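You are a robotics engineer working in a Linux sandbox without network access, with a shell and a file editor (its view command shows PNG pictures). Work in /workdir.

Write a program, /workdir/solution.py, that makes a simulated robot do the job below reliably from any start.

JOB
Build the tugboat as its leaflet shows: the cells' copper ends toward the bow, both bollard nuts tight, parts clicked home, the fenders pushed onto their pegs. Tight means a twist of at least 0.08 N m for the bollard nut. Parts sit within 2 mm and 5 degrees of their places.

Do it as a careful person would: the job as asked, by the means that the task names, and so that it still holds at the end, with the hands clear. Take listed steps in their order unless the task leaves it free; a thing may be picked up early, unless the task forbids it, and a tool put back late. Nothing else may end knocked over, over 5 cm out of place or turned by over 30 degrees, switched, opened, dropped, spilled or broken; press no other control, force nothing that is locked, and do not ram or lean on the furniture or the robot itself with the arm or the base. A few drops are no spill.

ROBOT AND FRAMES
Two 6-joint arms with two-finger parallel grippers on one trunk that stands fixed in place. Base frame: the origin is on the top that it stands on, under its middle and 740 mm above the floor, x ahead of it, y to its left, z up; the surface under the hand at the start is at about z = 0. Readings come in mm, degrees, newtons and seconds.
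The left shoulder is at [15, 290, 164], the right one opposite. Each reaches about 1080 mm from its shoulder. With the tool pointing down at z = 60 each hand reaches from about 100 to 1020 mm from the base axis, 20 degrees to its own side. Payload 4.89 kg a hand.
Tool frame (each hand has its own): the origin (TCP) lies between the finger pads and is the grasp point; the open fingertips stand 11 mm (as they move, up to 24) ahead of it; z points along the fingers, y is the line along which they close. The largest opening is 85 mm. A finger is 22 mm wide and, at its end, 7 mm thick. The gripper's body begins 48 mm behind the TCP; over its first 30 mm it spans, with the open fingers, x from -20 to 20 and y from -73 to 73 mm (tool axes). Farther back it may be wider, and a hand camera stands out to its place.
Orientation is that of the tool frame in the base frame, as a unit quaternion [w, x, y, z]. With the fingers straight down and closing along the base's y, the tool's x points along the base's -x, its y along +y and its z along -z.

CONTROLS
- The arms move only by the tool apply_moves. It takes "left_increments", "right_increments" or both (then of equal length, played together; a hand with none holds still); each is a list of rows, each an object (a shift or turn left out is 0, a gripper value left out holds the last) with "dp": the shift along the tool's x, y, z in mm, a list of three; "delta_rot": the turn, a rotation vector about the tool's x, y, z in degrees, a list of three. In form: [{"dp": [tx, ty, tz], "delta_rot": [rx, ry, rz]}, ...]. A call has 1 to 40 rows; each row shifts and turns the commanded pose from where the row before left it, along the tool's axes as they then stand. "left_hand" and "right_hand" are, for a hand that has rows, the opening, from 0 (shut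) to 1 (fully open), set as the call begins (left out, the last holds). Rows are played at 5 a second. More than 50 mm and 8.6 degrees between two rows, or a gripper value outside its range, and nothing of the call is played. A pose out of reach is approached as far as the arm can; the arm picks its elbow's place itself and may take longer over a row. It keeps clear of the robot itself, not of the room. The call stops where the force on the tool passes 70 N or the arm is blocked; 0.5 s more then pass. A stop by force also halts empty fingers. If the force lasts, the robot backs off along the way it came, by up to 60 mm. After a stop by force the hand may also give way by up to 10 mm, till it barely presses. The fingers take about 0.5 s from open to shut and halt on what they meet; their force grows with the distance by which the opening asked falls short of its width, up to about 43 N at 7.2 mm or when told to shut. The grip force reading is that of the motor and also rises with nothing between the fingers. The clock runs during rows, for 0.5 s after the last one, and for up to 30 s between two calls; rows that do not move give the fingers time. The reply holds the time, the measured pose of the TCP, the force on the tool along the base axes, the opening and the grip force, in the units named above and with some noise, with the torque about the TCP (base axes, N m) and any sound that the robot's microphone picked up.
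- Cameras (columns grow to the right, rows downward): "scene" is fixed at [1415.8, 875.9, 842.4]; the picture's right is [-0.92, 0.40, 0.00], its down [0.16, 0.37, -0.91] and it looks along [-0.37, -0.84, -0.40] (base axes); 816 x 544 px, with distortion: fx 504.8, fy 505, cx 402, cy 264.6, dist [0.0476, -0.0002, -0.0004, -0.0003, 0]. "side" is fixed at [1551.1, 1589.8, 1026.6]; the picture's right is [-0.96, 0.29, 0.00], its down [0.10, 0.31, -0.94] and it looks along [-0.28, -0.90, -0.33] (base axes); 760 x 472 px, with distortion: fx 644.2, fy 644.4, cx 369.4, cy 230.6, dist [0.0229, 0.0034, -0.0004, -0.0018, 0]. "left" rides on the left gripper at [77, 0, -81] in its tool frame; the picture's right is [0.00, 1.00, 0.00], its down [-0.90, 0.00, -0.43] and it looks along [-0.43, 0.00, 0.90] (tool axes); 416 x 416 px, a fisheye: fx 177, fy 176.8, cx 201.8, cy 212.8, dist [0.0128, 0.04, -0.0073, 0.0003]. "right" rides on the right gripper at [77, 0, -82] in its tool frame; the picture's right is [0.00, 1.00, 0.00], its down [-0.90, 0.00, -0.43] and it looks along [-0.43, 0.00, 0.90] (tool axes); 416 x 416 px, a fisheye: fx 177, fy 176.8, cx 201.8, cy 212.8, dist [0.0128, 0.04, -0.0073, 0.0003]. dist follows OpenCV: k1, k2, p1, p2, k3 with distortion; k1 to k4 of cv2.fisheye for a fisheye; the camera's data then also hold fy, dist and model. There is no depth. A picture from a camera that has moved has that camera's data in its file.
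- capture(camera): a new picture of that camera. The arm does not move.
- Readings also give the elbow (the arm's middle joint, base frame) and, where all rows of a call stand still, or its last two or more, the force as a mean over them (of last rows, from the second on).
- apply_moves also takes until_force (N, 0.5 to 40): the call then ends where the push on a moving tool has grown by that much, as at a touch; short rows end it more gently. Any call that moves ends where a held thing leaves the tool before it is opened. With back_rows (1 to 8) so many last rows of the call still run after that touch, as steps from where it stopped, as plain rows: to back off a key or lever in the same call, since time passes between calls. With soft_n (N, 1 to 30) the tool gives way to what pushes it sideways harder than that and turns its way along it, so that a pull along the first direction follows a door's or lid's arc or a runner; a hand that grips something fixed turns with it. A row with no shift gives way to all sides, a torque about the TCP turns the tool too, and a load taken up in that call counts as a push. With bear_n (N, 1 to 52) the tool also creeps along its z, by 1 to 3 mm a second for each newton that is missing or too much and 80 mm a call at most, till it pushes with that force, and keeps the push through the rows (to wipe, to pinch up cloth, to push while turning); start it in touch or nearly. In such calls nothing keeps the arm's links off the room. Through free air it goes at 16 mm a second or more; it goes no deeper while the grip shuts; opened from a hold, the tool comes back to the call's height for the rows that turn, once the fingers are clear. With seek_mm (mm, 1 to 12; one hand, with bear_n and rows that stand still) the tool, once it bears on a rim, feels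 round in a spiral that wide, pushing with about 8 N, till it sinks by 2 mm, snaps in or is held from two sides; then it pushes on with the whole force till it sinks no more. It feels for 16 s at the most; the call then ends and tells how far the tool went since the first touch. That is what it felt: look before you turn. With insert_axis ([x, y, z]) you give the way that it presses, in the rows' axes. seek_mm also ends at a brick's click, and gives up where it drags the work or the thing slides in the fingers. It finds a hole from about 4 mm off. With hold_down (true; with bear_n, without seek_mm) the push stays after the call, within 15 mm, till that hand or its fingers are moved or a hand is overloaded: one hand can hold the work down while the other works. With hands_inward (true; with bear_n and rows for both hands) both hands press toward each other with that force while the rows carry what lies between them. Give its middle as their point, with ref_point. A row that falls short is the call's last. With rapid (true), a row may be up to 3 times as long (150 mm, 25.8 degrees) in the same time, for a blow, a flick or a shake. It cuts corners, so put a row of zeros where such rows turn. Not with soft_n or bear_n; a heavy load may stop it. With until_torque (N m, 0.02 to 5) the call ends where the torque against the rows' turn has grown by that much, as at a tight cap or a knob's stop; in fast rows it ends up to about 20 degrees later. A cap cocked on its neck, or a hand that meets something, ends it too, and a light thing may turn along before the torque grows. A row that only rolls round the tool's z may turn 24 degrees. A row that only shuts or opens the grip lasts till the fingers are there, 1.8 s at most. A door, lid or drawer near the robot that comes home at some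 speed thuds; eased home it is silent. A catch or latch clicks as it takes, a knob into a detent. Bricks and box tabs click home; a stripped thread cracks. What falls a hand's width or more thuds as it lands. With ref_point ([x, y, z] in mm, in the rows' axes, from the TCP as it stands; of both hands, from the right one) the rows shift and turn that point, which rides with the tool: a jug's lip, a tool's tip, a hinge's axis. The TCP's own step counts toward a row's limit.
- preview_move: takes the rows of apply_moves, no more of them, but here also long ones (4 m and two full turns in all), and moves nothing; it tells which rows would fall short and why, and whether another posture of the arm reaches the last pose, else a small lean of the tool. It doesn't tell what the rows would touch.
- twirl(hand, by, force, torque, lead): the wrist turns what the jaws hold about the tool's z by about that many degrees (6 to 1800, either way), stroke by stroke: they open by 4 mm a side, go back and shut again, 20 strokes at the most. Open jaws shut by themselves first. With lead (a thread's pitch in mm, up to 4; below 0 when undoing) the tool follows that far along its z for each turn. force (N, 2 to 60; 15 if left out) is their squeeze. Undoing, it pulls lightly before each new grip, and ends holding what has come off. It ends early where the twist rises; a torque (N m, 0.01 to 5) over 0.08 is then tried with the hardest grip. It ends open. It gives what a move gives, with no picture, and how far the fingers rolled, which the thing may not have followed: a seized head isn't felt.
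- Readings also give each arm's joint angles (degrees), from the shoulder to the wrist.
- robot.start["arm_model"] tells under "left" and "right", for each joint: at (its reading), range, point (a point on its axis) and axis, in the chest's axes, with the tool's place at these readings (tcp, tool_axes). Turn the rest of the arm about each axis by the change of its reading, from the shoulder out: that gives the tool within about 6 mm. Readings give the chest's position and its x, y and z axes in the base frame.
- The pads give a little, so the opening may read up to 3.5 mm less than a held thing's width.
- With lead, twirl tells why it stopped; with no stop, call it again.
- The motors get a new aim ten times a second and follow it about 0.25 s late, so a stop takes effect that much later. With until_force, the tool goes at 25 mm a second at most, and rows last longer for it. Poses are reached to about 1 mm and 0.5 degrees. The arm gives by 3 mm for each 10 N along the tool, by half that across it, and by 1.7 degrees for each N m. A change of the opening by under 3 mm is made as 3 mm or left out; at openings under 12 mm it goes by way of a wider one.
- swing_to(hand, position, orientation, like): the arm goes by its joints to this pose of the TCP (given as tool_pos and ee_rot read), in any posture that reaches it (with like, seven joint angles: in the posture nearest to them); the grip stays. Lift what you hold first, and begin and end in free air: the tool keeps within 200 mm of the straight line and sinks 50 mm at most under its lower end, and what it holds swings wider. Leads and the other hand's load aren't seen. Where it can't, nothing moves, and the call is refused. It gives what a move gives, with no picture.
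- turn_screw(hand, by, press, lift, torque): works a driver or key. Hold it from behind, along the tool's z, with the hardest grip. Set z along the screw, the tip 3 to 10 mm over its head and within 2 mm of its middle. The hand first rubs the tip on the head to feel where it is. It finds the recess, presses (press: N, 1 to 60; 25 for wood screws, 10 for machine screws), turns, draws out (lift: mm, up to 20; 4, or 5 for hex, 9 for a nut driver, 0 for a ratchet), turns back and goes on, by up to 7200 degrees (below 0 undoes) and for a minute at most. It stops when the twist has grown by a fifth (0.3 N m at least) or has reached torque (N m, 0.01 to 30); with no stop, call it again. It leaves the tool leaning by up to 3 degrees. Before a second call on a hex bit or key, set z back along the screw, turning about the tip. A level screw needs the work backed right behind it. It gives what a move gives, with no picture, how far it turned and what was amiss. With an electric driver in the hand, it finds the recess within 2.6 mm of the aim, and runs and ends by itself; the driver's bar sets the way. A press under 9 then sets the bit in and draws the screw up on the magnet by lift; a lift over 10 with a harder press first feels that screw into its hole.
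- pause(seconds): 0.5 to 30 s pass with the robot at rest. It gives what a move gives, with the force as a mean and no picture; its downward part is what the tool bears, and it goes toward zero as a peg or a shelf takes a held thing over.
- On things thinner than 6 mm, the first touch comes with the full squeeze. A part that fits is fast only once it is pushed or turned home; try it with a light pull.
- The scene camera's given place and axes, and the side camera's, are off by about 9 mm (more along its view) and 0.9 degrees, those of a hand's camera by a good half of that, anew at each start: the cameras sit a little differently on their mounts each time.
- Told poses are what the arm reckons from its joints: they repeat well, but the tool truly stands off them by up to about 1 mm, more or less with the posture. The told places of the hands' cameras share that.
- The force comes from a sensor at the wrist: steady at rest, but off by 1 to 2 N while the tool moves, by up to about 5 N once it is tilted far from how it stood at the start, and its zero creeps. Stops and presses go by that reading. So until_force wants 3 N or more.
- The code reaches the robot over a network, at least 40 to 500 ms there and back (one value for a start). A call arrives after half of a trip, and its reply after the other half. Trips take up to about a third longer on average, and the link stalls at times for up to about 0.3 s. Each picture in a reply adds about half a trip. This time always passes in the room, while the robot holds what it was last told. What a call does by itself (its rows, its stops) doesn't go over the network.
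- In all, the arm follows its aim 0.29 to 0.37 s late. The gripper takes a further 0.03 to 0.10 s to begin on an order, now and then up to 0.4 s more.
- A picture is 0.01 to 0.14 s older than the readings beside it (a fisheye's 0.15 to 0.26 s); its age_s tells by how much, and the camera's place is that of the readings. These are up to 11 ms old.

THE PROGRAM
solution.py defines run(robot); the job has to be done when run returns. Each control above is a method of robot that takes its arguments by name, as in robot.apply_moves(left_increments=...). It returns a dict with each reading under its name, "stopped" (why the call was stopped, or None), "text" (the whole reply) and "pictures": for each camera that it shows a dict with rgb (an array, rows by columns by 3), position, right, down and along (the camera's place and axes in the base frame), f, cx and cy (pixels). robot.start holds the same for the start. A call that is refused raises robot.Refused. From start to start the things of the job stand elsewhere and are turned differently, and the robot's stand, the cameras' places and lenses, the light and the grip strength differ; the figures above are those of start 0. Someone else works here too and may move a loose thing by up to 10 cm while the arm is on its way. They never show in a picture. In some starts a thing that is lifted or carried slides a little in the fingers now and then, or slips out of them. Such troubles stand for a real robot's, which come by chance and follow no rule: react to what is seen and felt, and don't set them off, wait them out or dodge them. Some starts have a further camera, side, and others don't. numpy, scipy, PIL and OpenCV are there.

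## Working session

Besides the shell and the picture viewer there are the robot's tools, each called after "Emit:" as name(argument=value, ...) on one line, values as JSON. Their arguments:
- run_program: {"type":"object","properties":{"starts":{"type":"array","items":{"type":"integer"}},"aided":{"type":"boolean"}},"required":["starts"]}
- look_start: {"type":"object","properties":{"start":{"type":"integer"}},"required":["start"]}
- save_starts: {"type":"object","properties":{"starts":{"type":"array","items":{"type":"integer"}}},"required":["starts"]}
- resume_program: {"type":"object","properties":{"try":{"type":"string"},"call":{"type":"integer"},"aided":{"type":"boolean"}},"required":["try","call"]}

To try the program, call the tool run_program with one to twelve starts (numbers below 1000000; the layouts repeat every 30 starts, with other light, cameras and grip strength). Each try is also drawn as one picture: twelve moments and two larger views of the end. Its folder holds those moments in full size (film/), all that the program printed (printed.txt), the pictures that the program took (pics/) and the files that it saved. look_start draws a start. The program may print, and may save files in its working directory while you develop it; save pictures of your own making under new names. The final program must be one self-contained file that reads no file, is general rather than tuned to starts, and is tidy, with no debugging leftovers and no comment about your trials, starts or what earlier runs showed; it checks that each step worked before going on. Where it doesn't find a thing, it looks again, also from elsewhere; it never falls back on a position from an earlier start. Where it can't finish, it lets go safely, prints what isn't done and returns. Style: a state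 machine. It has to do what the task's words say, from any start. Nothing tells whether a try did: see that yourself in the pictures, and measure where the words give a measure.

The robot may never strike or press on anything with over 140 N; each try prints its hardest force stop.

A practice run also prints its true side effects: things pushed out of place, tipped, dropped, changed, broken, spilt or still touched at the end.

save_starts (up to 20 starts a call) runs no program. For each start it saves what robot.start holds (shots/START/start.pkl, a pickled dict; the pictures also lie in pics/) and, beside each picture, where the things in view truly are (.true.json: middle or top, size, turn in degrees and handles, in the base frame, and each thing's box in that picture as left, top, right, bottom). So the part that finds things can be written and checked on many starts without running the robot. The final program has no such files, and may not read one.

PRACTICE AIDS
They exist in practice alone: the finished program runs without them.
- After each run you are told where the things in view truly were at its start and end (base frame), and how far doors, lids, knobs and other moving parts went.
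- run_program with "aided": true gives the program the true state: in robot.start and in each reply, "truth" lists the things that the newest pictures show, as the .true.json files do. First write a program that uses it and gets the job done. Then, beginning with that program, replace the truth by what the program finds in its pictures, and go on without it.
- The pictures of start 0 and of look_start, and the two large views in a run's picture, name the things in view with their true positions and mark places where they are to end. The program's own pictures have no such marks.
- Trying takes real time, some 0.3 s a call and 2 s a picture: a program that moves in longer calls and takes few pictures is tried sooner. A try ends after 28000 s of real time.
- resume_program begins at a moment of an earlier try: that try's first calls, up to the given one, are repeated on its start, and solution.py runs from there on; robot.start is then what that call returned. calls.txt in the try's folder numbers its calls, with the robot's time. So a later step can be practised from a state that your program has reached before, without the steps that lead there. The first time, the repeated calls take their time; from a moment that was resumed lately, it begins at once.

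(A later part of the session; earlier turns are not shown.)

```bash
cd /workdir && cat src/80_states.py
```

```text
# ---------------------------------------------------------------------------------------------
# The state machine
# ---------------------------------------------------------------------------------------------

MOST_SETBACKS = 16
FIRM_PUSH, HARDEST_PUSH = 30.0, 50.0
NUT_PITCH, NUT_TORQUE = 1.5, 0.14


class Builder(Planner):
    """Each state is a method that does one step, checks it and returns the next state."""

    def __init__(self, robot):
        super().__init__(robot)
        self.todo = list(SEATS)
        self.setbacks = self.surveys = self.presses = self.proud = 0
        self.hand = self.part = self.fitted = self.pushed = self.doubted = self.attempt = None
        self.last_seen = None
        self.wide, self.leaflet_home = [], None
        self.hindered = self.tight = self.inspected = False
        self.resume = self.wake

    @property
    def seat(self):
        return self.todo[0]

    @property
    def way(self):
        return self.boat.pose[:3, :3] @ self.seat.way

    @property
    def wanted(self):
        return Counter(seat.kind for seat in self.todo)

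    def boat_but(self, seats):
        return boat_with([seat for seat in SEATS if seat not in seats])

    def handy(self, point):
        """The hand that gets over a point more easily."""
        return min(self.hands, key=lambda hand: (self.strain(hand, stance(point + 55 * EZ, 0))
                                                 + 0.3 * (hand is not self.hand), -hand.side * point[1]))

    def close_ups(self, point, back, past, slants=((-80, 22), (0, -10), (80, 22))):
        """Pictures of a place from several sides, taken by the hand that gets there best."""
        hand = self.hand = self.handy(point)
        slants = sorted(slants, reverse=bool(heading(-hand.pose[:2, 0]) > 0))
        views = self.look(hand, [(point, yaw, tilt, (5, 0, back)) for yaw, tilt in slants], past)
        if len(views) < 2:
            views += self.look(hand, [(point, yaw, 0, (60, 0, back + 30)) for yaw in (-45, 45)])
        if len(views) < 2:
            raise Trouble("there is no room to look")
        return views

    def track_boat(self, views, shape, others):
        """Bring the boat's pose up to date."""
        finds = []
        for reach in (1, 4, 10, 35):
            pose = climb(shape, self.boat.pose, views, reach * np.array([1, 1, 0, 0, 0, 0.6]), others, 3 + reach // 4)
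            pose = fit(shape, pose, views, (1, 1, 0.02, 0.01, 0.01, 1), others)
            total, most = scores(shape, pose, views, others=others)
            finds.append((total[0] * (1 - 0.001 * reach), most, pose))
            total, most, pose = max(finds, key=lambda find: find[0])
            if reach >= 10 and total > 0.4 * most:
                self.boat.pose = pose
                return
        raise Strayed("the boat is not where it was")

    def seated_tool(self, back=0.0):
        """Where the tool is when the part in it stands so far short of its seat."""
        return shift(*-back * self.way) @ self.boat.pose @ self.fitted @ self.hand.grasp.tool

    def shortfall(self):
        return float((self.seated_tool() - self.hand.pose)[:3, 3] @ self.way)

    def let_go(self, hand, way=-EZ):
        """Open the fingers a little and draw them away, first back along the way that they came."""
        load, hand.load = hand.load, None
        self.still(hand, 2, hand.grasp.width + OPEN_TO_LEAVE)
        part = Thing(load.kind, hand.pose @ load.pose)
        if way[2] > -0.5:
            self.go(hand, hand.line(hand.pose, shift(*-16 * way) @ hand.pose, 5))
        self.lift(hand, 30)
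        return part

    def slide_leaflet(self, to):
        """Push the leaflet along its length with shut fingers till it stands at some y, and see that it does."""
        leaflet = self.fixtures[LEAFLET]
        for tolerance in (10, 15, 15):
            start, by = leaflet.pose, to - leaflet.pose[1, 3]
            if abs(by) < tolerance:
                return
            hand = self.right if by > 0 else self.left
            tool = shift(-72, hand.side * 210, 130) @ turn(EY, 35) @ stance(
                (0, 0, 0), -90 * hand.side, -10, (-11, 0, tip_lead(0) - 18))
            beside = shift(y=18 * hand.side) @ tool
            self.park(self.other(hand), by)
            self.travel(hand, start @ beside @ shift(z=-60), 0)
            self.feel(hand, start @ beside)
            self.feel(hand, start @ shift(y=by) @ tool, 25)
            leaflet.pose = start @ shift(y=(inverse(start) @ hand.pose - tool)[1, 3])
            for pose in (beside, beside @ shift(z=-60)):
                self.go(hand, hand.line(hand.pose, leaflet.pose @ pose, 15))
            views = self.look(hand, [((x, leaflet.pose[1, 3] + hand.side * y, 300), 0, -30)
                                     for x, y in ((460, 150), (500, 0))])
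            for rough in (1, 1, 0.4):
                leaflet.pose = climb(LEAFLET.shape, leaflet.pose, views, rough * np.array([15, 45, 0, 0, 0, 4]))
        if abs(to - leaflet.pose[1, 3]) > 25:
            raise Trouble("the leaflet does not slide")

    # Getting to know the bench

    def wake(self):
        for hand in self.hands:
            self.go(hand, hand.line(hand.pose, raised(hand.pose, max(340 - hand.pose[2, 3], 1)), 45))
        for hand in sorted(self.hands, key=lambda hand: -hand.side * hand.pose[1, 3]):
            self.travel(hand, stance((500, hand.side * 240, 340), 0), WIDEST)
        return self.find_hull

    def find_hull(self):
        """Find the hull and the things round it roughly, from high up."""
        for x in (0, 60, -50):
            self.wide = []
            for hand in self.hands:
                for place, tilt in (((540 + x, hand.side * 180, 260), 0), ((440 + x, hand.side * 240, 300), -30)):
                    self.travel(hand, stance(place, 0, tilt))
                    self.wide.append(self.snap(hand))
            pose = find_boat(HULL, Patch(self.wide, (500, 0), (250, 400), []), [])
            if pose is not None:
                self.boat = Thing(HULL, pose)
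                self.note_fixtures()
                return self.calibrate
        raise Trouble("the hull is nowhere to be seen")

    def note_fixtures(self):
        for hand in self.hands:
            balance([view for view in self.wide if view.camera is hand.camera], shift(*self.boat.pose[:3, 3] + 62 * EX))
        found = find_fixtures(self.boat.pose, self.wide)[1:]
        self.fixtures = {kind: Thing(kind, pose) for kind, (_, pose) in zip((WORKMAT, BENCHTOP, LEAFLET), found)}

    def calibrate(self):
        """Learn how each camera sits on its hand, from views all round the hull."""
        for hand in self.hands:
            point = self.boat.pose[:3, 3] + 30 * EZ
            views = self.look(hand, [(point, -hand.side * yaw, tilt, seen_at) for yaw, tilt, seen_at in (
                (-80, 0, (30, 0, 85)), (0, 20, (10, 30, 95)), (0, -20, (50, -40, 105)), (90, 0, (0, 0, 80)),
                (80, 10, (80, 40, 95)), (130, -20, (20, -30, 90)), (170, 15, (60, 0, 110)))])
            if len(views) < 4:
                raise Trouble("there is no room to look at the hull")
            self.boat.pose = calibrate(HULL.shape, self.boat.pose, views)
            if rate(HULL, self.boat.pose, views, [])[1] < 0.5:
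                raise Trouble("the views of the hull do not agree")
            self.wide += views[-1:]
        self.note_fixtures()
        self.wide, self.resume = [], self.choose
        return self.survey

    def survey(self):
        """Look the whole bench over for the parts still wanted, each time from other places."""
        mat, views = self.fixtures[WORKMAT].pose, []
        yaw, height, out = ((0, 130, 0), (70, 120, 40), (-70, 150, 80))[self.surveys % 3]
        self.surveys += 1
        for hand in sorted(self.hands, key=lambda hand: abs(hand.pose[1, 3])):
            views += self.look(hand, [((mat[0, 3] + dx * way, mat[1, 3] + hand.side * dy, 0), yaw, 0, (77, 0, height))
                                      for dy, way in ((100, 1), (240, -1), (370 + out, 1)) for dx in (-125, 0, 125)])
        others = self.others(*self.loose)
        patch = Patch(views, mat[:2, 3] + (10, 0), (200 + out, 480 + out), others)
        self.loose = take_stock(self.wanted, patch, mat, others)
        return self.choose

    def slide_needed(self):
        """How far the leaflet has to go for the arms to get to the next part, or to where it may lie."""
        places = [(thing.middle, 3 if thing.kind is self.seat.kind else 0) for thing in self.loose]
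        if not any(weight for _, weight in places):
            places.append((carry(self.fixtures[WORKMAT].pose, (150, 350 * (-1) ** self.surveys, 0)), 3))

        def want(place, by):
            hand = self.left if place[1] > 0 else self.right
            room = max(self.arm_gap(hand, stance(place + 20 * EZ, 0, tilt), slid=by) for tilt in (0, -25))
            return np.clip(18 - room, 0, 60)

        if all(want(place, 0) < 8 for place, weight in places if weight):
            return 0
        slides = [0] + [by for by in range(-200, 201, 10) if abs(self.fixtures[LEAFLET].pose[1, 3] + by) < 150
                        and abs(by) > 10 and self.home(self.left if by > 0 else self.right, by)[0] > 10]
        return min(slides, key=lambda by: sum((weight + 0.2) * want(place, by) for place, weight in places)
                   + 0.05 * abs(by) + 10 * bool(by))

    def make_room(self):
        """Slide the leaflet out of an arm's way. It is put back at the end."""
        y = self.fixtures[LEAFLET].pose[1, 3]
        self.leaflet_home = y if self.leaflet_home is None else self.leaflet_home
        self.setbacks, self.hindered = self.setbacks + 1, False
        self.slide_leaflet(y + self.slide_needed())
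        return self.choose

    def seek_boat(self):
        """Seek the boat round the place where it was, from high up."""
        hand, (x, y), views = self.hand, self.boat.pose[:2, 3], []
        for dx, dy in ((40, -70), (120, 0), (40, 70)):
            self.travel(hand, stance((x + dx, y + dy, 300), 0))
            views.append(self.snap(hand))
        others = self.others(self.boat)
        pose = find_boat(self.boat.kind, Patch(views, (x, y), (150, 150), others), others)
        if pose is None:
            raise Strayed("the boat is nowhere to be seen")
        self.boat.pose = pose
        return self.route if hand.load else self.resume

    # Taking a part

    def choose(self):
        if not self.todo:
            return None if self.inspected else self.inspect
        parts = [thing for thing in self.loose if thing.kind is self.seat.kind]
        if self.hindered and self.slide_needed():
            return self.make_room
        if not parts:
            self.setbacks, self.hindered = self.setbacks + 2, True
            return self.survey
        self.part = min(parts, key=lambda part: self.strain(self.handy(part.middle), stance(part.middle, 0)))
        return self.examine

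    def examine(self):
        """Look at the part closely, to see what it is and how it lies."""
        part, others = self.part, self.others(self.part)
        views = self.close_ups(part.middle, 28 + 0.9 * part.kind.shape.radius, others)
        open_to = self.wanted - Counter(FENDER for thing in self.loose if thing.kind is FENDER and thing is not part)
        rivals = [kind for group in ALIKE if part.kind in group for kind in group if open_to[kind] or kind is part.kind]
        share, self.part = recognise(rivals, part.middle * (1, 1, 0), views, others)
        self.loose.remove(part)
        if share < self.part.kind.sure:
            self.last_seen = part.middle
            return self.hunt
        self.part.pose = scrutinise(self.part, views, others)
        self.part.pose = level_out(self.part, views, others)
        self.loose = [thing for thing in self.loose if not thing.overlaps(self.part)]
        if self.pushed and self.in_seat(self.part):
            self.proud = 0
            return self.judge
        self.loose.append(self.part)
        return self.pick if self.part.kind is self.seat.kind else self.choose

    def in_seat(self, part):
        place = Thing(self.seat.kind, self.boat.pose @ self.seat.pose)
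        return (part.kind is place.kind and np.linalg.norm(place.middle - part.middle) < 3
                and mismatch(part.kind, place.pose, part.pose) < 12)

    def hunt(self):
        """Seek a part round the place where it was last seen."""
        self.setbacks, self.resume = self.setbacks + 1, self.choose
        hand, others = self.handy(self.last_seen), self.others()
        views = self.look(hand, [((self.last_seen[0] + dx, self.last_seen[1] + dy, 0), 0, 0, (77, 0, 135))
                                 for dx, dy in ((-65, -65), (65, -65), (65, 65), (-65, 65))])
        found = search({self.seat.kind: 1}, Patch(views, self.last_seen[:2], (150, 150), others, 200), others)
        self.loose += found
        if not found:
            return self.choose
        self.part = found[0]
        return self.examine

    def pick(self):
        part, others = self.part, self.others(self.part)
        plan = self.choose_grasp(part, self.seat)
        if plan is None:
            return self.make_room if self.slide_needed() else self.clear_part
        self.hand, grasp, part.pose = hand, _, _ = plan
        shape, tool = part.kind.shape, part.pose @ grasp.tool
        self.attempt = hand, tool
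        way = way_in(tool)
        above = carry(part.pose, shape.corners)[:, 2].max() + 10 - carry(tool, gripper(grasp.opening).corners)[:, 2].min()
        self.park(self.other(hand))
        self.travel(hand, shift(*way * above / way[2]) @ tool, grasp.opening)

        view = self.snap(hand)
        pose = fit(shape, part.pose, [view], (1, 1, 0.02, 0.01, 0.01, 1.5), others)
        checked = self.doubted is not None and np.linalg.norm(self.doubted - part.middle) < 2
        if rate(part.kind, pose, [view], others)[1] > part.kind.sure:
            part.pose, tool = pose, pose @ grasp.tool
        elif not checked and view.sees(part.middle[None], others)[0]:
            self.doubted = part.middle
            return self.examine

        self.settle(hand, shift(*way * (above - 5) / way[2]) @ tool, 0.6)
        if self.feel(hand, tool, 6) and np.linalg.norm((hand.pose - tool)[:3, 3]) > 3:
            raise Trouble(f"the fingers met something over the {part.kind.name}")
        self.settle(hand, tool, 0.6)
        self.still(hand, 2, 0)
        if not -(7 if part.kind is FENDER else 4) < hand.opening - grasp.width < 2.5:
            self.still(hand, 2, grasp.opening)
            raise Trouble(f"the fingers did not close well on the {part.kind.name}")
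        held = inverse(grasp.tool)
        middle = carry(held, shape.middle)
        miss = inverse(hand.pose) @ tool
        step = np.r_[carry(miss, middle) - middle, spin(miss)] * (1, 0, 1, 0, 1, 0)
        self.hold(hand, Thing(part.kind, nudge(held, step, middle)), grasp)
        self.loose.remove(part)
        hand.seen = inverse(hand.pose) @ climb(shape, hand.pose @ hand.load.pose, [self.snap(hand)],
                                               (0.7, 0.7, 0.7, 0, 0, 0), others, 3)
        self.lift(hand, 25)
        return self.route

    def clear_part(self):
        """Nudge a part that is hemmed in out to where the fingers have room."""
        self.hand, tool, stroke = hand, _, _ = self.nudging(self.part)
        self.setbacks, self.attempt = self.setbacks + 1, (hand, tool)
        self.park(self.other(hand))
        self.travel(hand, raised(tool, 18), 0)
        self.settle(hand, raised(tool, 10), 0.6)
        self.feel(hand, raised(tool, -1), 3)
        self.play(hand, hand.line(hand.pose, shift(*stroke) @ hand.pose, 2), until_force=12)
        self.part.pose = shift(*0.7 * stroke) @ self.part.pose
        self.lift(hand, 30)
        return self.examine

    def hold(self, hand, load, grasp):
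        hand.load, hand.grasp = load, Grasp(inverse(load.pose), grasp.width, grasp.opening)

    def route(self):
        """Take the part to its seat if the hand can set it there as it holds it."""
        cost, pose = self.seating(self.hand, self.hand.grasp, self.seat, self.others(), DETOUR + 2 * TURN_OVER)
        if pose is None or self.place_to_lay(cost)[1] is not None:
            return self.lay_down
        self.fitted = inverse(self.boat.pose) @ pose
        return self.align

    def place_to_lay(self, limit, foresee=False):
        hand, others = self.hand, self.others()
        spots = self.free_spots(hand, hand.pose[:3, 3], others)
        return self.laying(hand, hand.grasp, self.seat, spots, others, limit, foresee)

    def lay_down(self):
        """Set the part on the mat, turned toward the way that it has to stand."""
        hand, (_, pose) = self.hand, self.place_to_lay(np.inf, foresee=True)
        if pose is None:
            raise Trouble(f"no room to lay the {hand.load.kind.name} down")
        self.setbacks, self.resume = self.setbacks + 1, self.choose
        tool = pose @ hand.grasp.tool
        self.shunned.append((hand, tool))
        self.travel(hand, raised(tool, 20))
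        self.feel(hand, raised(tool, -1.5), 3.5)
        self.part = self.let_go(hand)
        self.loose.append(self.part)
        return self.examine

    # Seating it

    def slip(self, view):
        """Bring the part's place in the fingers up to date. Returns how far it has slid."""
        hand, others = self.hand, self.others()
        shape, before, axes = hand.load.kind.shape, view.tool @ hand.seen, view.tool[:3, :3]
        pose = climb(shape, before, [view], (0.3, 0, 3, 0, 4, 0), others, axes=axes)
        (old, most), (new, _) = (scores(shape, place, [view], others=others) for place in (before, pose))
        self.report = (new[0] - old[0]) / most, old[0] / most, (carry(pose, shape.middle) - carry(before, shape.middle)) @ axes, spin(inverse(before) @ pose)
        if new[0] - old[0] < 0.33 * most:
            pose = before
        view.carried.append((shape, pose))
        hand.seen = inverse(view.tool) @ pose
        self.hold(hand, Thing(hand.load.kind, hand.seen @ inverse(before) @ view.tool @ hand.load.pose), hand.grasp)
        return np.linalg.norm(carry(pose, shape.corners) - carry(before, shape.corners), axis=1).max()

    def align(self):
        """Bring the part over its seat, and see how it lies in the fingers and how the boat stands."""
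        hand, seat, views = self.hand, self.seat, []
        aside = 110 * self.boat.pose[:3, 1] * np.sign(self.boat.pose[0, 1]) * (seat.kind is DECK)
        for offset in (aside + 45 * EZ, 0 * EZ):
            self.travel(hand, shift(*offset) @ self.seated_tool(seat.entry + 8))
            views.append(self.snap(hand))
            if self.slip(views[-1]) > 4:
                return self.lay_down
            self.track_boat(views, self.boat.kind.shape, self.others(self.boat))
        self.presses = 0
        return self.insert

    def shove(self, zero, force, **options):
        """Push the part along its way, unless it has clicked. Returns whether it sticks on the rim of its seat."""
        if not self.clicked:
            self.bear(self.hand, self.way, force, **options)
            self.ease(self.hand, self.way, zero)
        return not self.clicked and self.shortfall() > 0.6 * self.seat.entry

    def insert(self):
        """Push the part in. The other hand backs the boat against a push from the side."""
        hand, seat = self.hand, self.seat
        if seat.kind is FENDER:
            helper, (_, pose) = self.other(hand), self.backing(hand, self.seated_tool(), seat)
            if pose is None:
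                raise Trouble("the other hand can't back the boat")
            self.travel(helper, shift(*8 * self.way) @ pose, 0)
            self.settle(helper, pose, 0.6)
        self.settle(hand, self.seated_tool(min(seat.entry + 3, self.shortfall())))
        zero, self.clicked, self.pushed, self.resume = hand.force, False, (hand, hand.load), self.check
        force = {NUT: 5, FENDER: FIRM_PUSH + 8 * self.presses}.get(seat.kind, FIRM_PUSH)
        self.feel(hand, self.seated_tool(-3))
        stuck = self.shove(zero, force) and self.shove(zero, max(force, 8), seek_mm=4)
        if seat.kind not in (NUT, FENDER) and not (stuck and seat.kind is MAST):
            stuck = self.shove(zero, HARDEST_PUSH)
        if seat.kind is FENDER:
            self.play(helper, helper.line(helper.pose, shift(*12 * self.way) @ helper.pose, 5))
        if stuck:
            self.play(hand, hand.line(hand.pose, shift(*-(seat.entry + 5) * self.way) @ hand.pose, 4))
            raise Trouble(f"the {seat.name} does not go in")
        if seat.kind is NUT:
            return self.start_nut
        self.let_go(hand, self.way)
        return self.check

    def twirl(self, hand, degrees, torque):
        return self.note(self.robot.twirl(hand=hand.name, by=degrees, force=15, torque=torque, lead=NUT_PITCH))

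    def start_nut(self):
        self.hand.load, self.tight = None, False
        self.twirl(self.hand, 450, 0.05)
        self.proud = self.shortfall()
        return self.tighten

    def tighten(self):
        """One hand holds the deck down at the far end while the other screws the nut tight."""
        grip = stance(self.seated_tool(self.proud)[:3, 3], 0)
        side = np.sign(grip[1, 3] - self.boat.pose[1, 3])
        hand = next(hand for hand in self.hands if hand.side == side)
        helper = self.other(hand)
        if hand is not self.hand or self.presses:
            self.park(helper)
            self.travel(hand, raised(grip, 25), 32)
            self.settle(hand, grip)
        self.hand = hand
        place = carry(self.boat.pose, (-79 if self.seat.pose[0, 3] > 0 else 68, 0, DECK_TOP))
        rest = stance(place, 90 * side, 12, (11, 0, tip_lead(0)))
        self.travel(helper, raised(rest, 10), 0)
        self.feel(helper, raised(rest, -4))
        self.bear(helper, -EZ, 10, hold_down=True)
        for _ in range(4):
            stopped = self.twirl(hand, 1080, NUT_TORQUE)
            if stopped:
                break
        self.tight = "torque" in (stopped or "")
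        self.lift(hand, 30)
        self.lift(helper, 30)
        return self.check

    def sitting(self, seat, place, views, others):
        """How far a part stands out of its place, or None if it isn't in line with it; and its pose."""
        shape, axes = seat.kind.shape, self.boat.pose[:3, :3]
        lined = climb(shape, place, views, np.r_[3 * np.abs(seat.way), 0, 0, 0], others, 3, axes=axes)
        lined = fit(shape, lined, views, np.r_[0.3 + np.abs(seat.way), 1, 1, 1], others, axes=axes)
        free = fit(shape, climb(shape, lined, views, (1.5, 1.5, 3, 4, 4, 4), others), views, (1, 1, 1, 2, 2, 2), others)
        shares = [total[0] / (most + 10) for total, most in (scores(shape, pose, views, others=others)
                                                             for pose in (lined, free))]
        offs = [(carry(pose, shape.middle) - carry(place, shape.middle)) @ axes for pose in (lined, free)]
        askew = np.linalg.norm(np.cross(offs[1], seat.way)) > 2.5 or mismatch(seat.kind, free, place) > 12
        self.report = offs, mismatch(seat.kind, free, place), shares
        if max(shares) < 0.12 or askew and shares[1] > shares[0] + 0.1:
            return None, free
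        return -offs[0] @ seat.way, lined

    def check(self):
        """See whether the part is home."""
        seat = self.seat
        shape, place = seat.kind.shape, self.boat.pose @ seat.pose
        views = self.close_ups(carry(place, shape.middle), 50 + 0.4 * shape.radius, self.others(), ((-70, 5), (70, 5)))
        self.track_boat(views, self.boat.kind.shape if seat.kind is not DECK else self.boat_but(self.todo[1:]).shape,
                        self.others(self.boat) + [(shape, place)] * (seat.kind is not DECK))
        self.proud, pose = self.sitting(seat, self.boat.pose @ self.fitted, views, self.others())
        self.part = Thing(seat.kind, pose)
        return self.judge

    def judge(self):
        """Tick the part off, or drive it further, or take it up again."""
        seat = self.seat
        firm = {NUT: self.tight, FENDER: True}.get(seat.kind, self.clicked or self.presses)
        if self.proud is not None and self.proud < 1.6 + 0.7 * self.presses and firm:
            return self.tick_off
        if self.proud is not None and self.presses < 2:
            self.presses += 1
            if seat.kind not in (NUT, FENDER):
                return self.press
            self.hand = self.pushed[0]
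            return self.tighten if seat.kind is NUT else self.regrip
        self.setbacks, self.resume = self.setbacks + 1, self.choose
        self.loose.append(self.part)
        return self.examine

    def regrip(self):
        """Take hold of the part again, to push it further."""
        hand, load = self.pushed
        self.park(self.other(hand))
        self.travel(hand, self.seated_tool(self.proud + 16), hand.grasp.opening)
        self.settle(hand, self.seated_tool(self.proud))
        self.still(hand, 2, 0)
        hand.load = load
        return self.insert

    def press(self):
        """Push the part home with the fingertips: shut, or astride the top of the mast."""
        hand, seat = self.hand, self.seat
        place, opening = self.boat.pose @ seat.pose, 8 * (seat.kind is MAST)
        middle, top = carry(place, seat.kind.shape.middle), carry(place, seat.kind.shape.corners)[:, 2].max()
        tool = stance(middle, 90 * -hand.side, 0, (0, 0, tip_lead(opening)))
        self.travel(hand, raised(tool, top - middle[2] + seat.entry + 3), opening)
        if not self.feel(hand, tool):
            raise Trouble(f"the fingers did not meet the {seat.name}")
        self.bear(hand, -EZ, HARDEST_PUSH, 10)
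        self.lift(hand, 30)
        return self.check

    def tick_off(self):
        self.todo.pop(0)
        self.boat.kind = self.boat_but(self.todo)
        self.setbacks, self.shunned, self.pushed, self.hindered, self.resume = 0, [], None, False, self.choose
        return self.choose

    def inspect(self):
        """Look the finished boat over from all sides. An outer part that is gone has to be fitted again."""
        point = self.boat.pose[:3, 3] + 70 * EZ
        views = self.close_ups(point, 135, (), ((-90, 0), (0, 0), (90, 0), (170, 0)))
        self.track_boat(views, self.boat.kind.shape, self.others(self.boat))
        for seat in SEATS:
            if seat.kind in (NUT, WINCH, RING, MAST, FENDER):
                others = self.others(self.boat) + [(self.boat_but([seat]).shape, self.boat.pose)]
                total, most = scores(seat.kind.shape, self.boat.pose @ seat.pose, views, others=others)
                self.todo += [seat] * bool(total[0] < -0.1 * most - 5)
        self.boat.kind, self.inspected = self.boat_but(self.todo), True
        return self.choose

    # When things go wrong, and the end

    def recover(self):
        """Draw the hands up out of whatever they met, and take the step up again."""
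        self.shunned += [self.attempt] if self.attempt else []
        self.attempt = None
        for hand in self.hands:
            if hand.pose[2, 3] < 200:
                self.lift(hand, 40)
        return self.lay_down if self.hand and self.hand.load else self.resume

    def after(self, trouble):
        """The state that follows a step that went wrong."""
        self.setbacks, self.hindered = self.setbacks + 1, not isinstance(trouble, (Slipped, Strayed))
        if isinstance(trouble, Slipped):
            self.last_seen = carry(self.hand.pose, self.hand.load.middle)
            self.hand.load, self.resume = None, self.check if self.resume == self.check else self.hunt
        return self.seek_boat if isinstance(trouble, Strayed) else self.recover

    def set_down(self):
        """Lower what is still held onto a free place of the mat, or else where the hand is."""
        hand = self.hand
        if hand and hand.load:
            try:
                self.lay_down()
            except Trouble:
                self.feel(hand, raised(hand.pose, -hand.pose[2, 3]))
                hand.load = None
                self.still(hand, 2, hand.opening + OPEN_TO_LEAVE)
                self.lift(hand, 60)

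    def put_leaflet_back(self):
        if self.leaflet_home is not None:
            self.slide_leaflet(self.leaflet_home)

    def withdraw(self):
        for hand in self.hands:
            self.park(hand)


def run(robot):
    builder = Builder(robot)
    state = builder.wake
    while state and builder.setbacks <= MOST_SETBACKS:
        try:
            state = state()
        except (Trouble, robot.Refused) as trouble:
            state = builder.after(trouble)
    for state in (builder.set_down, builder.put_leaflet_back, builder.withdraw):
        try:
            state()
        except (Trouble, robot.Refused) as trouble:
            print(f"Not done ({state.__name__}): {trouble}.")
    if builder.todo:
        print("Not fitted:", ", ".join(seat.name for seat in builder.todo))
```

```bash
cd /workdir && cat src/00_head.py src/10_geom.py src/20_kit.py
```

```text
"""Build the kit tugboat as its leaflet shows.

The parts are found by fitting their shapes to pictures from the hand cameras. A state machine then
takes each part through look, pick, turn over where needed, seat and check, in the leaflet's order.
Lengths are in mm, angles in degrees, forces in N; poses are 4 x 4 matrices.
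"""

import functools
import itertools
from collections import Counter
from dataclasses import dataclass, field

import cv2
import numpy as np
from scipy.optimize import least_squares
from scipy.spatial import ConvexHull
from scipy.spatial.distance import cdist
from scipy.spatial.transform import Rotation

# ---------------------------------------------------------------------------------------------
# Poses and solids
# ---------------------------------------------------------------------------------------------

EX, EY, EZ = np.eye(3)
(MAT, BENCH, WHITE, BLACK, YELLOW, RED, GREEN, COPPER, TAN, STEEL, BLUE, CREAM, GREY, WOOD, ANY,
 NOTHING) = range(16)


def unit(v):
    return v / np.maximum(np.linalg.norm(v, axis=-1, keepdims=True), 1e-12)


def shift(x=0.0, y=0.0, z=0.0):
    pose = np.eye(4)
    pose[:3, 3] = x, y, z
    return pose


def raised(pose, by):
    return shift(z=by) @ pose


def turn(axis, degrees):
    pose = np.eye(4)
    pose[:3, :3] = Rotation.from_rotvec(np.asarray(axis, float) * degrees, degrees=True).as_matrix()
    return pose


def inverse(pose):
    out = np.eye(4)
    out[:3, :3] = pose[:3, :3].T
    out[:3, 3] = -pose[:3, :3].T @ pose[:3, 3]
    return out


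def carry(pose, points):
    return np.asarray(points, float) @ pose[:3, :3].T + pose[:3, 3]


def spin(pose):
    """The rotation vector of a pose, in degrees."""
    return Rotation.from_matrix(pose[:3, :3]).as_rotvec(degrees=True)


def angle(a, b):
    """The angle between two directions."""
    return float(np.degrees(np.arccos(np.clip(unit(a) @ unit(b), -1, 1))))


def nudge(pose, step, about):
    """Shift a pose by step[:3] and turn it by step[3:] about a point, all in the outer frame."""
    return shift(*(about + step[:3])) @ turn(step[3:], 1) @ shift(*-about) @ pose


def heading(v):
    return float(np.degrees(np.arctan2(v[1], v[0])))


def wrap(degrees, period=360.0):
    return (degrees + period / 2) % period - period / 2


class Solid:
    """A convex piece of one paint. Its lines are the edges that a picture may show."""

    def __init__(self, paint, corners, lines=(), rod=None):
        self.paint, self.lines, self.rod = paint, lines, rod
        self.corners = np.array(corners, float)
        self.hull = ConvexHull(self.corners)
        _, first = np.unique(np.round(self.hull.equations, 3) + 0.0, axis=0, return_index=True)
        self.planes = self.hull.equations[first]

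    def moved(self, pose):
        rod = self.rod and (*carry(pose, self.rod[:2]), self.rod[2])
        return Solid(self.paint, carry(pose, self.corners), [carry(pose, l) for l in self.lines], rod)

    def skin(self, spacing):
        """Rows of a point of the surface, its outward normal, the area it stands for, its paint."""
        rows = []
        for plane in self.planes:
            face = self.corners[np.abs(self.corners @ plane[:3] + plane[3]) < 0.05]
            reach = np.linalg.norm(face[1:] - face[0], axis=1)
            u = unit(face[1 + reach.argmin()] - face[0])
            axes = np.array([u, np.cross(plane[:3], u)])
            flat = (face - face[0]) @ axes.T
            sizes = np.ptp(flat, axis=0)
            counts = np.maximum(1, np.round(sizes / spacing))
            ticks = [lo + (np.arange(n) + 0.5) * size / n for lo, size, n in zip(flat.min(0), sizes, counts)]
            grid = face[0] + np.array(list(itertools.product(*ticks))) @ axes
            grid = grid[(grid @ self.planes[:, :3].T + self.planes[:, 3]).max(1) < 0.05]
            rest = [*plane[:3], np.prod(sizes / counts), self.paint]
            rows.append(np.hstack([grid, np.tile(rest, (len(grid), 1))]))
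        return np.concatenate(rows)


def prism(paint, outline, lo, hi, axis=2, smooth=False, rod=None):
    """An outline swept along an axis. A smooth one shows no edges along its sides."""
    ends = [np.insert(np.array(outline, float), axis, level, axis=1) for level in (lo, hi)]
    lines = [np.vstack([end, end[:1]]) for end in ends]
    if not smooth:
        lines += [np.array(pair) for pair in zip(*ends)]
    return Solid(paint, np.vstack(ends), lines, rod)


def circle(middle, radius, sides, phase=0.0):
    steps = np.radians(phase + np.arange(sides) * 360 / sides)
    return np.array(middle, float) + radius * np.column_stack([np.cos(steps), np.sin(steps)])


def box(paint, x, y, z):
    return prism(paint, [(x[0], y[0]), (x[1], y[0]), (x[1], y[1]), (x[0], y[1])], *z)


def rod(paint, radius, span, middle=(0, 0), axis=2):
    ends = [np.insert(np.array(middle, float), axis, level) for level in span]
    outline = circle(middle, radius * 1.012, 16)
    return prism(paint, outline, *span, axis, smooth=True, rod=(*ends, radius))


def cone(paint, radii, span):
    foot, top = (np.insert(circle((0, 0), radius * 1.012, 16), 2, level, axis=1) for radius, level in zip(radii, span))
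    return Solid(paint, np.vstack([foot, top]), [np.vstack([top, top[:1]])])


def both(half):
    return -half, half


def along(line, spacing):
    """Evenly spread points of a polyline and its direction at each."""
    steps = np.diff(line, axis=0)
    marks = np.r_[0, np.cumsum(np.linalg.norm(steps, axis=1))]
    count = max(1, round(marks[-1] / spacing + 0.013))
    at = (np.arange(count) + 0.507) * marks[-1] / count
    leg = np.searchsorted(marks, at) - 1
    share = (at - marks[leg]) / (marks[leg + 1] - marks[leg])
    return line[leg] + steps[leg] * share[:, None], unit(steps[leg])


class Shape:
    """A rigid thing made of solids."""

    def __init__(self, solids, spacing=2.5):
        self.solids, self.spacing = solids, spacing
        self.planes = np.concatenate([s.planes for s in solids])
        self.starts = np.cumsum([0] + [len(s.planes) for s in solids[:-1]])
        self.paints = np.array([s.paint for s in solids])
        self.corners = np.concatenate([s.corners for s in solids])
        self.middle = (self.corners.min(0) + self.corners.max(0)) / 2
        self.radius = np.linalg.norm(self.corners - self.middle, axis=1).max()
        edges = [along(line, spacing) for s in solids for line in s.lines]
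        self.edge_points = np.concatenate([e[0] for e in edges] or [np.zeros((0, 3))])
        self.edge_ways = np.concatenate([e[1] for e in edges] or [np.zeros((0, 3))])
        self.rods = [(*along(np.array(s.rod[:2]), spacing), s.rod[2]) for s in solids if s.rod]

    def distance(self, points):
        """A lower bound on each point's distance from the shape; negative inside."""
        heights = points @ self.planes[:, :3].T + self.planes[:, 3]
        return np.maximum.reduceat(heights, self.starts, axis=1).min(1)

    def faces(self, points):
        """The number of the plane that each point of the surface lies in."""
        heights = points @ self.planes[:, :3].T + self.planes[:, 3]
        owners = np.searchsorted(self.starts, np.arange(len(self.planes)), side="right") - 1
        inmost = np.maximum.reduceat(heights, self.starts, axis=1).argmin(1)
        return np.where(owners == inmost[:, None], heights, -np.inf).argmax(1)

    def cast(self, eye, rays):
        """How far each ray from the eye goes before it meets the shape, and the paint there."""
        if len(rays) > 1 and len(rays) * len(self.planes) > 3e5:
            halves = [self.cast(eye, half) for half in np.array_split(rays, 2)]
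            return tuple(np.concatenate(pair) for pair in zip(*halves))
        heights = (self.planes[:, :3] @ eye + self.planes[:, 3]).astype(np.float32)
        slopes = rays.astype(np.float32) @ self.planes[:, :3].T.astype(np.float32)
        slopes[slopes == 0] = 1e-9
        meets = -heights / slopes
        enter = np.maximum.reduceat(np.where(slopes < 0, meets, -np.inf), self.starts, axis=1)
        leave = np.minimum.reduceat(np.where(slopes > 0, meets, np.inf), self.starts, axis=1)
        enter[(enter > leave) | (leave < 0)] = np.inf
        first = enter.argmin(1)
        depth = enter[np.arange(len(rays)), first]
        return depth, np.where(np.isfinite(depth), self.paints[first], NOTHING)

    def edges(self, eye):
        """Points and directions of all edges, with the limbs of the rods as seen from the eye."""
        points, ways = [self.edge_points], [self.edge_ways]
        for spine, way, radius in self.rods:
            out = eye - spine[0]
            out = out - way[0] * (out @ way[0])
            lean = radius / max(np.linalg.norm(out), 1e-6)
            if lean < 0.9:
                side = np.cross(way[0], unit(out)) * np.sqrt(1 - lean ** 2)
                points += [spine + radius * (unit(out) * lean + sign * side) for sign in (1, -1)]
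                ways += [way, way]
        return np.concatenate(points), np.concatenate(ways)

    def skin(self):
        """The rows of Solid.skin for the outer surface."""
        rows = np.concatenate([s.skin(1.5 * self.spacing) for s in self.solids])
        return rows[self.distance(rows[:, :3] + 0.1 * rows[:, 3:6]) > 0]

    def cloud(self):
        """Points all over the outside, to check for room."""
        return np.concatenate([self.skin[:, :3], self.edge_points, self.corners])


# ---------------------------------------------------------------------------------------------
# The shapes of the hand and the kit. The boat's x points to the bow, its y to port.
# ---------------------------------------------------------------------------------------------

WIDEST = 85.0
MAT_TOP = 9.0
MAT_HALF = np.array([155.0, 320.0])
DECK_LINE = np.array([
    (-120, 3), (-118.5, 10), (-115.5, 19.7), (-110.5, 29), (-103.5, 36.4), (-94.5, 41.5),
    (-83.5, 45.4), (-69.5, 47.4), (-50, 48), (30, 47.6), (50.5, 44.6), (65.5, 40.5), (80.5, 33.8),
    (95.5, 24.3), (107.5, 13.9), (114, 6.5), (116.5, 1.5)])
FLOOR, RIM, DECK_TOP = 6.0, 42.0, 46.0
STUDS = (94.0, -102.0)
PEGS, PEG_LEVEL, PEG_END = (15.0, -45.0), 27.0, 62.0


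def tip_lead(opening):
    """How far the fingertips stand ahead of the TCP at an opening."""
    return np.sqrt(57.5 ** 2 - (opening / 2 - 5.7) ** 2) - 33


@functools.lru_cache(maxsize=None)
def gripper(opening, margin=0.0):
    """The hand in the tool's frame, at a whole number of mm of opening."""
    tip, pad, m = tip_lead(opening), opening / 2, margin
    finger = [(pad - m, tip + m), (pad + 7.5 + m, tip + m), (pad + 11.5 + m, tip - 10),
              (pad + 12 + m, tip - 38), (pad - m, tip - 38)]
    links = [(pad + 1 - m, tip - 38), (pad + 13 + m, tip - 36), (pad + 33 + m, tip - 45),
             (70, -94), (7, -94), (7, -76)]
    solids = [box(BLACK, both(21 + m), both(38 + m), (-104, -48 + m)),
              rod(BLACK, 39 + m, (-205, -96)),
              box(BLACK, (-55, -28), both(19), (-122, -80))]
    for side in (1, -1):
        solids += [prism(BLACK, np.array(finger) * (side, 1), *both(11 + m), axis=0),
                   prism(BLACK, np.array(links) * (side, 1), *both(20 + m), axis=0)]
    if not margin:
        camera = [(36, -128), (36, -116), (62, -92), (86, -81), (102, -107), (76, -120)]
        solids.append(prism(BLACK, camera, -16, 16, axis=1))
    return Shape(solids, 4.0)


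def deck_outline(stern=0.0, bow=0.0, side=0.0):
    """The boat's outline, drawn in by so much at its stern, bow and sides."""
    x, y = np.vstack([DECK_LINE, DECK_LINE[::-1] * (1, -1)]).T
    return np.column_stack([x * (1 - np.where(x < 0, stern, bow) / 120), y * (1 - side / 48)])


def wall(paint, loops, shown):
    """A closed wall through loops of (outline, level); the first so many loops show as edges."""
    loops = [np.insert(outline, 2, level, axis=1) for outline, level in loops]
    pieces = [[loop[[k - 1, k]] for loop in loops] for k in range(len(loops[0]))]
    return [Solid(paint, np.vstack(piece), piece[:shown]) for piece in pieces]


def hull_solids(decked):
    outer, inner, floor = deck_outline(), deck_outline(4, 6, 4), deck_outline(10.6, 10.6, 8.1)
    solids = [rod(STEEL, 2.5, (RIM, 58), (x, 0)) for x in STUDS]
    solids += [rod(BLUE, 5, span, (x, PEG_LEVEL), axis=1)
               for x in PEGS for span in ((44, PEG_END), (-PEG_END, -44))]
    if decked:
        corners = [np.insert(outer, 2, RIM, axis=1), np.insert(floor, 2, 0, axis=1)]
        return solids + [Solid(BLUE, np.vstack(corners))]
    solids += wall(BLUE, [(outer, RIM), (inner, RIM), (floor, FLOOR + 0.1),
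                          ((outer + 2 * floor) / 3, FLOOR)], 3)
    solids += [Solid(BLUE, prism(BLUE, floor, 0, FLOOR).corners)]
    solids += [rod(BLUE, 5, (FLOOR, RIM), (x, 0)) for x in STUDS]
    for x in (34, 66):
        rings = [circle((x, 0), radius, 12) for radius in (10.6, 13.1)]
        solids += wall(BLUE, [(ring, level) for level in (13, FLOOR) for ring in rings], 2)
    solids += [box(BLUE, x, y, (FLOOR, 16.5)) for x, y in (
        ((-83.3, -81), both(13)), ((-55.3, -53), both(13)),
        ((-83.3, -53), (10.7, 13)), ((-83.3, -53), (-13, -10.7)))]
    solids += [box(BLACK, x, both(26), (FLOOR, top))
               for x, top in (((-46.6, -43.9), 22.8), ((-43.9, 7.6), 12.2), ((7.6, 10.7), 22.8))]
    return solids + [box(ANY, (x - 2.4, x + 2.4), (y - 1.5, y + 1.5), (12.2, 18.8))
                     for x in (-37, 1) for y in (-24, -6, 6, 24)]


def mat_shape():
    """The mat, seen from the middle of its top, with the rests that are fixed on it."""
    solids = [box(MAT, *map(both, MAT_HALF), (-MAT_TOP, 0)),
              box(GREY, (-122, -48), (-276, -176), (0, 4)),
              box(GREY, (5, 75), (-268, -232), (0, 4)),
              rod(GREY, 14, (0, 4), (65, 268)), rod(GREY, 8, (4, 13.5), (65, 268)),
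              rod(ANY, 3.5, (4, 13.6), (65, 268)),
              box(GREY, (84, 96), both(51), (0, 3))]
    solids += [box(GREY, x, (-276, -176), (4, 10)) for x in ((-122, -115.5), (-102.5, -67.5), (-54.5, -48))]
    solids += [Solid(GREY, box(GREY, (-122, -48), y, (4, 10)).corners)
               for y in ((-276, -270.5), (-241.5, -210.5), (-181.5, -176))]
    solids += [box(GREY, (x - 1.3, x + 1.3), (-268, -232), (4, 6.5)) for x in (9, 26, 54, 71)]
    solids += [box(GREY, (60, 120), (y - 4, y + 4), (0, 10)) for y in (-55, 55)]
    return Shape(solids, 5.0)


def octagon(a, b, cut):
    quarter = np.array([(a, b - cut), (a - cut, b)])
    half = np.vstack([quarter, quarter[::-1] * (-1, 1)])
    return np.vstack([half, -half])


@dataclass(eq=False)
class Kind:
    """A sort of part.

    Its z is up on the boat; a round one is the same all round that axis. `downs` are the directions
    of its frame that may point down where it lies. A grip is a point between the fingers, the axis
    along which they close and the width there. `twins` are the turns that leave it the same.
    """
    name: str
    shape: Shape
    downs: list
    grips: list = ()
    round: bool = False
    twins: tuple = ()

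    @property
    def sure(self):
        """The least share of the best possible rating that shows such a part. Bare steel shows poorly."""
        return 0.18 if STEEL in self.shape.paints else 0.33


UPRIGHT, UPENDED = (0, 0, -1), (0, 0, 1)
OVER, ABOUT = turn(EX, 180), turn(EZ, 180)

HULL = Kind("hull", Shape(hull_solids(False), 3.0), [UPRIGHT])
BENCHTOP = Kind("bench", Shape([
    Solid(BENCH, box(BENCH, (-700, 0), both(600), (-2, 0)).corners, [np.array([(0, -600, 0), (0, 600, 0)])]),
    Solid(WOOD, box(WOOD, (0, 200), both(600), (-2, -0.5)).corners)], 12.0), [UPRIGHT])
WORKMAT = Kind("mat", mat_shape(), [UPRIGHT])
LEAFLET = Kind("leaflet", Shape([prism(WHITE, [(0, 8), (-150.5, 265), (-153.5, 263), (-3, 6)], -210, 210, axis=1)],
                                10.0), [UPRIGHT])
SLUG = Kind("slug", Shape([rod(STEEL, 10, both(11))]), [UPRIGHT, (1, 0, 0)],
            [(0 * EZ, EY, 20), (6 * EZ, EY, 20), (0 * EZ, EZ, 22)], True, (OVER,))
CELL = Kind("cell", Shape([rod(GREEN, 7, (-25, 11)), rod(COPPER, 7, (11, 24)), rod(ANY, 2.5, (24, 25))]),
            [(1, 0, 0)], [(0 * EZ, EY, 14), (0 * EZ, EZ, 50)], True)
MOTOR = Kind("motor", Shape([
    rod(RED, 3.1, (-18, -10), axis=0), rod(ANY, 1, (-10, -6), axis=0),
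    prism(STEEL, octagon(10, 8, 2), -6, 13.6, axis=0),
    prism(CREAM, octagon(9.5, 7.5, 1), 13.6, 18, axis=0)], 2.0),
    [UPRIGHT, (0, 1, 0), (1, 0, 0)],
    [((4, 0, 4), EY, 20), ((4, 0, 0), EY, 20), ((0, 0, 0), EX, 36), ((4, 0, 0), EZ, 16)], twins=(OVER,))
DECK = Kind("deck", Shape([
    prism(TAN, deck_outline(), 0, 4, smooth=True), box(TAN, (-26, 50), both(24), (4, 14)),
    box(TAN, (-64, -52), both(8), (4, 8))] + [rod(ANY, 3, (-0.1, 4.1), (x, 0)) for x in STUDS], 3.5),
    [UPRIGHT], [((-2, 0, 12), EY, 48)])
NUT = Kind("nut", Shape([cone(BLACK, (9.05, 8), (7, 8.3)), rod(BLACK, 9.05, (-3.8, 7)), rod(BLACK, 6.6, (-8.4, -3.8)),
                         rod(ANY, 2.5, (-8.5, -4))], 2.0),
           [UPRIGHT, UPENDED, (1, 0, -0.05)], [(3 * EZ, EY, 19), (-EZ, EY, 19), (0 * EZ, EZ, 17)], True)
WINCH = Kind("winch", Shape([
    box(GREEN, both(10), both(15), (-12.5, -4)), rod(TAN, 6.4, both(12), (0, 4), axis=1),
    box(GREEN, both(8.7), (12, 15), (-4, 12.5)), box(GREEN, both(8.7), (-15, -12), (-4, 12.5)),
    box(ANY, both(6.5), both(8.5), (-12.6, -12))], 2.0),
    [UPRIGHT, (1, 0, 0.07), UPENDED, (0, 1, 0)], [(0 * EZ, EY, 30), (-7 * EZ, EX, 20)], twins=(ABOUT,))
CABIN = Kind("cabin", Shape([
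    box(WHITE, both(42), both(28), (-20, 10)), box(WHITE, (4, 34), both(17), (10, 15)),
    rod(WHITE, 7.5, (10, 20), (-25, 0))]
    + [rod(BLACK, 5, both(28.2), (x, -1.5), axis=1) for x in (-24, 0, 24)], 3.0),
    [UPRIGHT, (0, 1, 0), (0, -1, 0)], [(0 * EZ, EY, 56)])
STACK = Kind("smokestack", Shape([rod(YELLOW, 13, (-22, 16)), rod(YELLOW, 7.6, (16, 22)), rod(ANY, 8, (-22.1, -20))]),
             [UPRIGHT, (1, 0, 0)], [(0 * EZ, EY, 26), (8 * EZ, EY, 26), (0 * EZ, EZ, 44)], True)
WHEELHOUSE = Kind("wheelhouse", Shape([
    box(WHITE, both(19), both(21), (-17, 13)), box(WHITE, both(10), both(10), (13, 17)),
    box(BLACK, (-4, 14), both(21.2), (-1.5, 10.5))]
    + [box(BLACK, (18, 19.2), (y - 4.8, y + 4.8), (-1.5, 10.5)) for y in (-12, 0, 12)]),
    [UPRIGHT, (0, 1, 0), (0, -1, 0), (1, 0, 0), (-1, 0, 0)], [(2 * EZ, EY, 42), (2 * EZ, EX, 38)])
RING = Kind("stack ring", Shape([rod(BLACK, 13.3, both(5.5)), rod(ANY, 8, both(5.6))], 2.0),
            [UPRIGHT, (1, 0, 0)], [(2 * EZ, EY, 27)], True, (OVER,))
ROOF = Kind("roof", Shape([box(RED, both(23.8), both(23.8), (0, 9)), rod(RED, 6.1, (9, 17)),
                           rod(ANY, 3.3, (9, 17.1))]),
            [UPRIGHT, (0.45, 0, 1)], [(7 * EZ, EY, 48)], twins=tuple(turn(EZ, 90 * k) for k in (1, 2, 3)))
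MAST = Kind("mast", Shape([rod(WHITE, 3, (-33, -7)), rod(YELLOW, 7, both(7)), rod(WHITE, 2, (7, 22.8))], 2.0),
            [(1, 0, -0.15), (1, 0, 0)], [(0 * EZ, EY, 14), (-5 * EZ, EZ, 56)], True)
FENDER = Kind("fender", Shape([rod(BLACK, 13.9, both(3.5)), rod(ANY, 5.4, both(5.5))]
                             + [cone(BLACK, (13.9, 11), (3.5 * side, 5.4 * side)) for side in (1, -1)], 2.0),
              [(1, 0, 0), UPRIGHT], [(0 * EZ, EY, 28)], True, (OVER,))
ALIKE = ((DECK,), (CABIN,), (ROOF,), (STACK,), (WHEELHOUSE,), (CELL, WINCH), (MAST,),
         (FENDER, RING, NUT, MOTOR, SLUG))
RACK = [shift(x, y, 18) @ turn(EY, 90) for x in (-109, -61) for y in (-256, -196)]


@dataclass(eq=False)
class Seat:
    """A place on the boat: how deep the part goes in, how far the tool may lean, which way it goes."""
    name: str
    kind: Kind
    pose: np.ndarray
    entry: float
    lean: float = 10.0
    way: np.ndarray = field(default_factory=lambda: -EZ)


SEATS = [
    Seat("forward slug", SLUG, shift(66, 0, 17), 7),
    Seat("aft slug", SLUG, shift(34, 0, 17), 7),
    Seat("port cell", CELL, shift(-18.5, 15, 19) @ turn(EY, 90), 11),
    Seat("starboard cell", CELL, shift(-18.5, -15, 19) @ turn(EY, 90), 11),
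    Seat("motor", MOTOR, shift(-74, 0, 19.7), 5),
    Seat("deck", DECK, shift(0, 0, RIM), 16),
    *(Seat(f"{end} nut", NUT, shift(x, 0, 54.5), 11, 3) for end, x in zip(("bow", "stern"), STUDS)),
    Seat("winch", WINCH, shift(-58, 0, 58.5), 4),
    Seat("cabin", CABIN, shift(12, 0, 66), 10),
    Seat("smokestack", STACK, shift(-13, 0, 98), 10),
    Seat("wheelhouse", WHEELHOUSE, shift(31, 0, 93), 5),
    Seat("stack ring", RING, shift(-13, 0, 119.5), 6),
    Seat("roof", ROOF, shift(31, 0, 106), 4),
    Seat("mast", MAST, shift(31, 0, 148.5), 8, 55),
    *(Seat(f"{end} {side} fender", FENDER, shift(x, sign * 53.5, PEG_LEVEL) @ turn(EX, 90), 14, 30, -sign * EY)
      for side, sign in (("starboard", -1), ("port", 1)) for end, x in zip(("forward", "aft"), PEGS))]


def boat_with(seats):
    """The boat with these seats filled."""
    decked = any(seat.kind is DECK for seat in seats)
    shown = [seat for seat in seats if not (decked and seat.kind in (SLUG, CELL, MOTOR))]
    parts = [solid.moved(seat.pose) for seat in shown for solid in seat.kind.shape.solids]
    return Kind("boat", Shape(hull_solids(decked) + parts, 3.0), [UPRIGHT])
```

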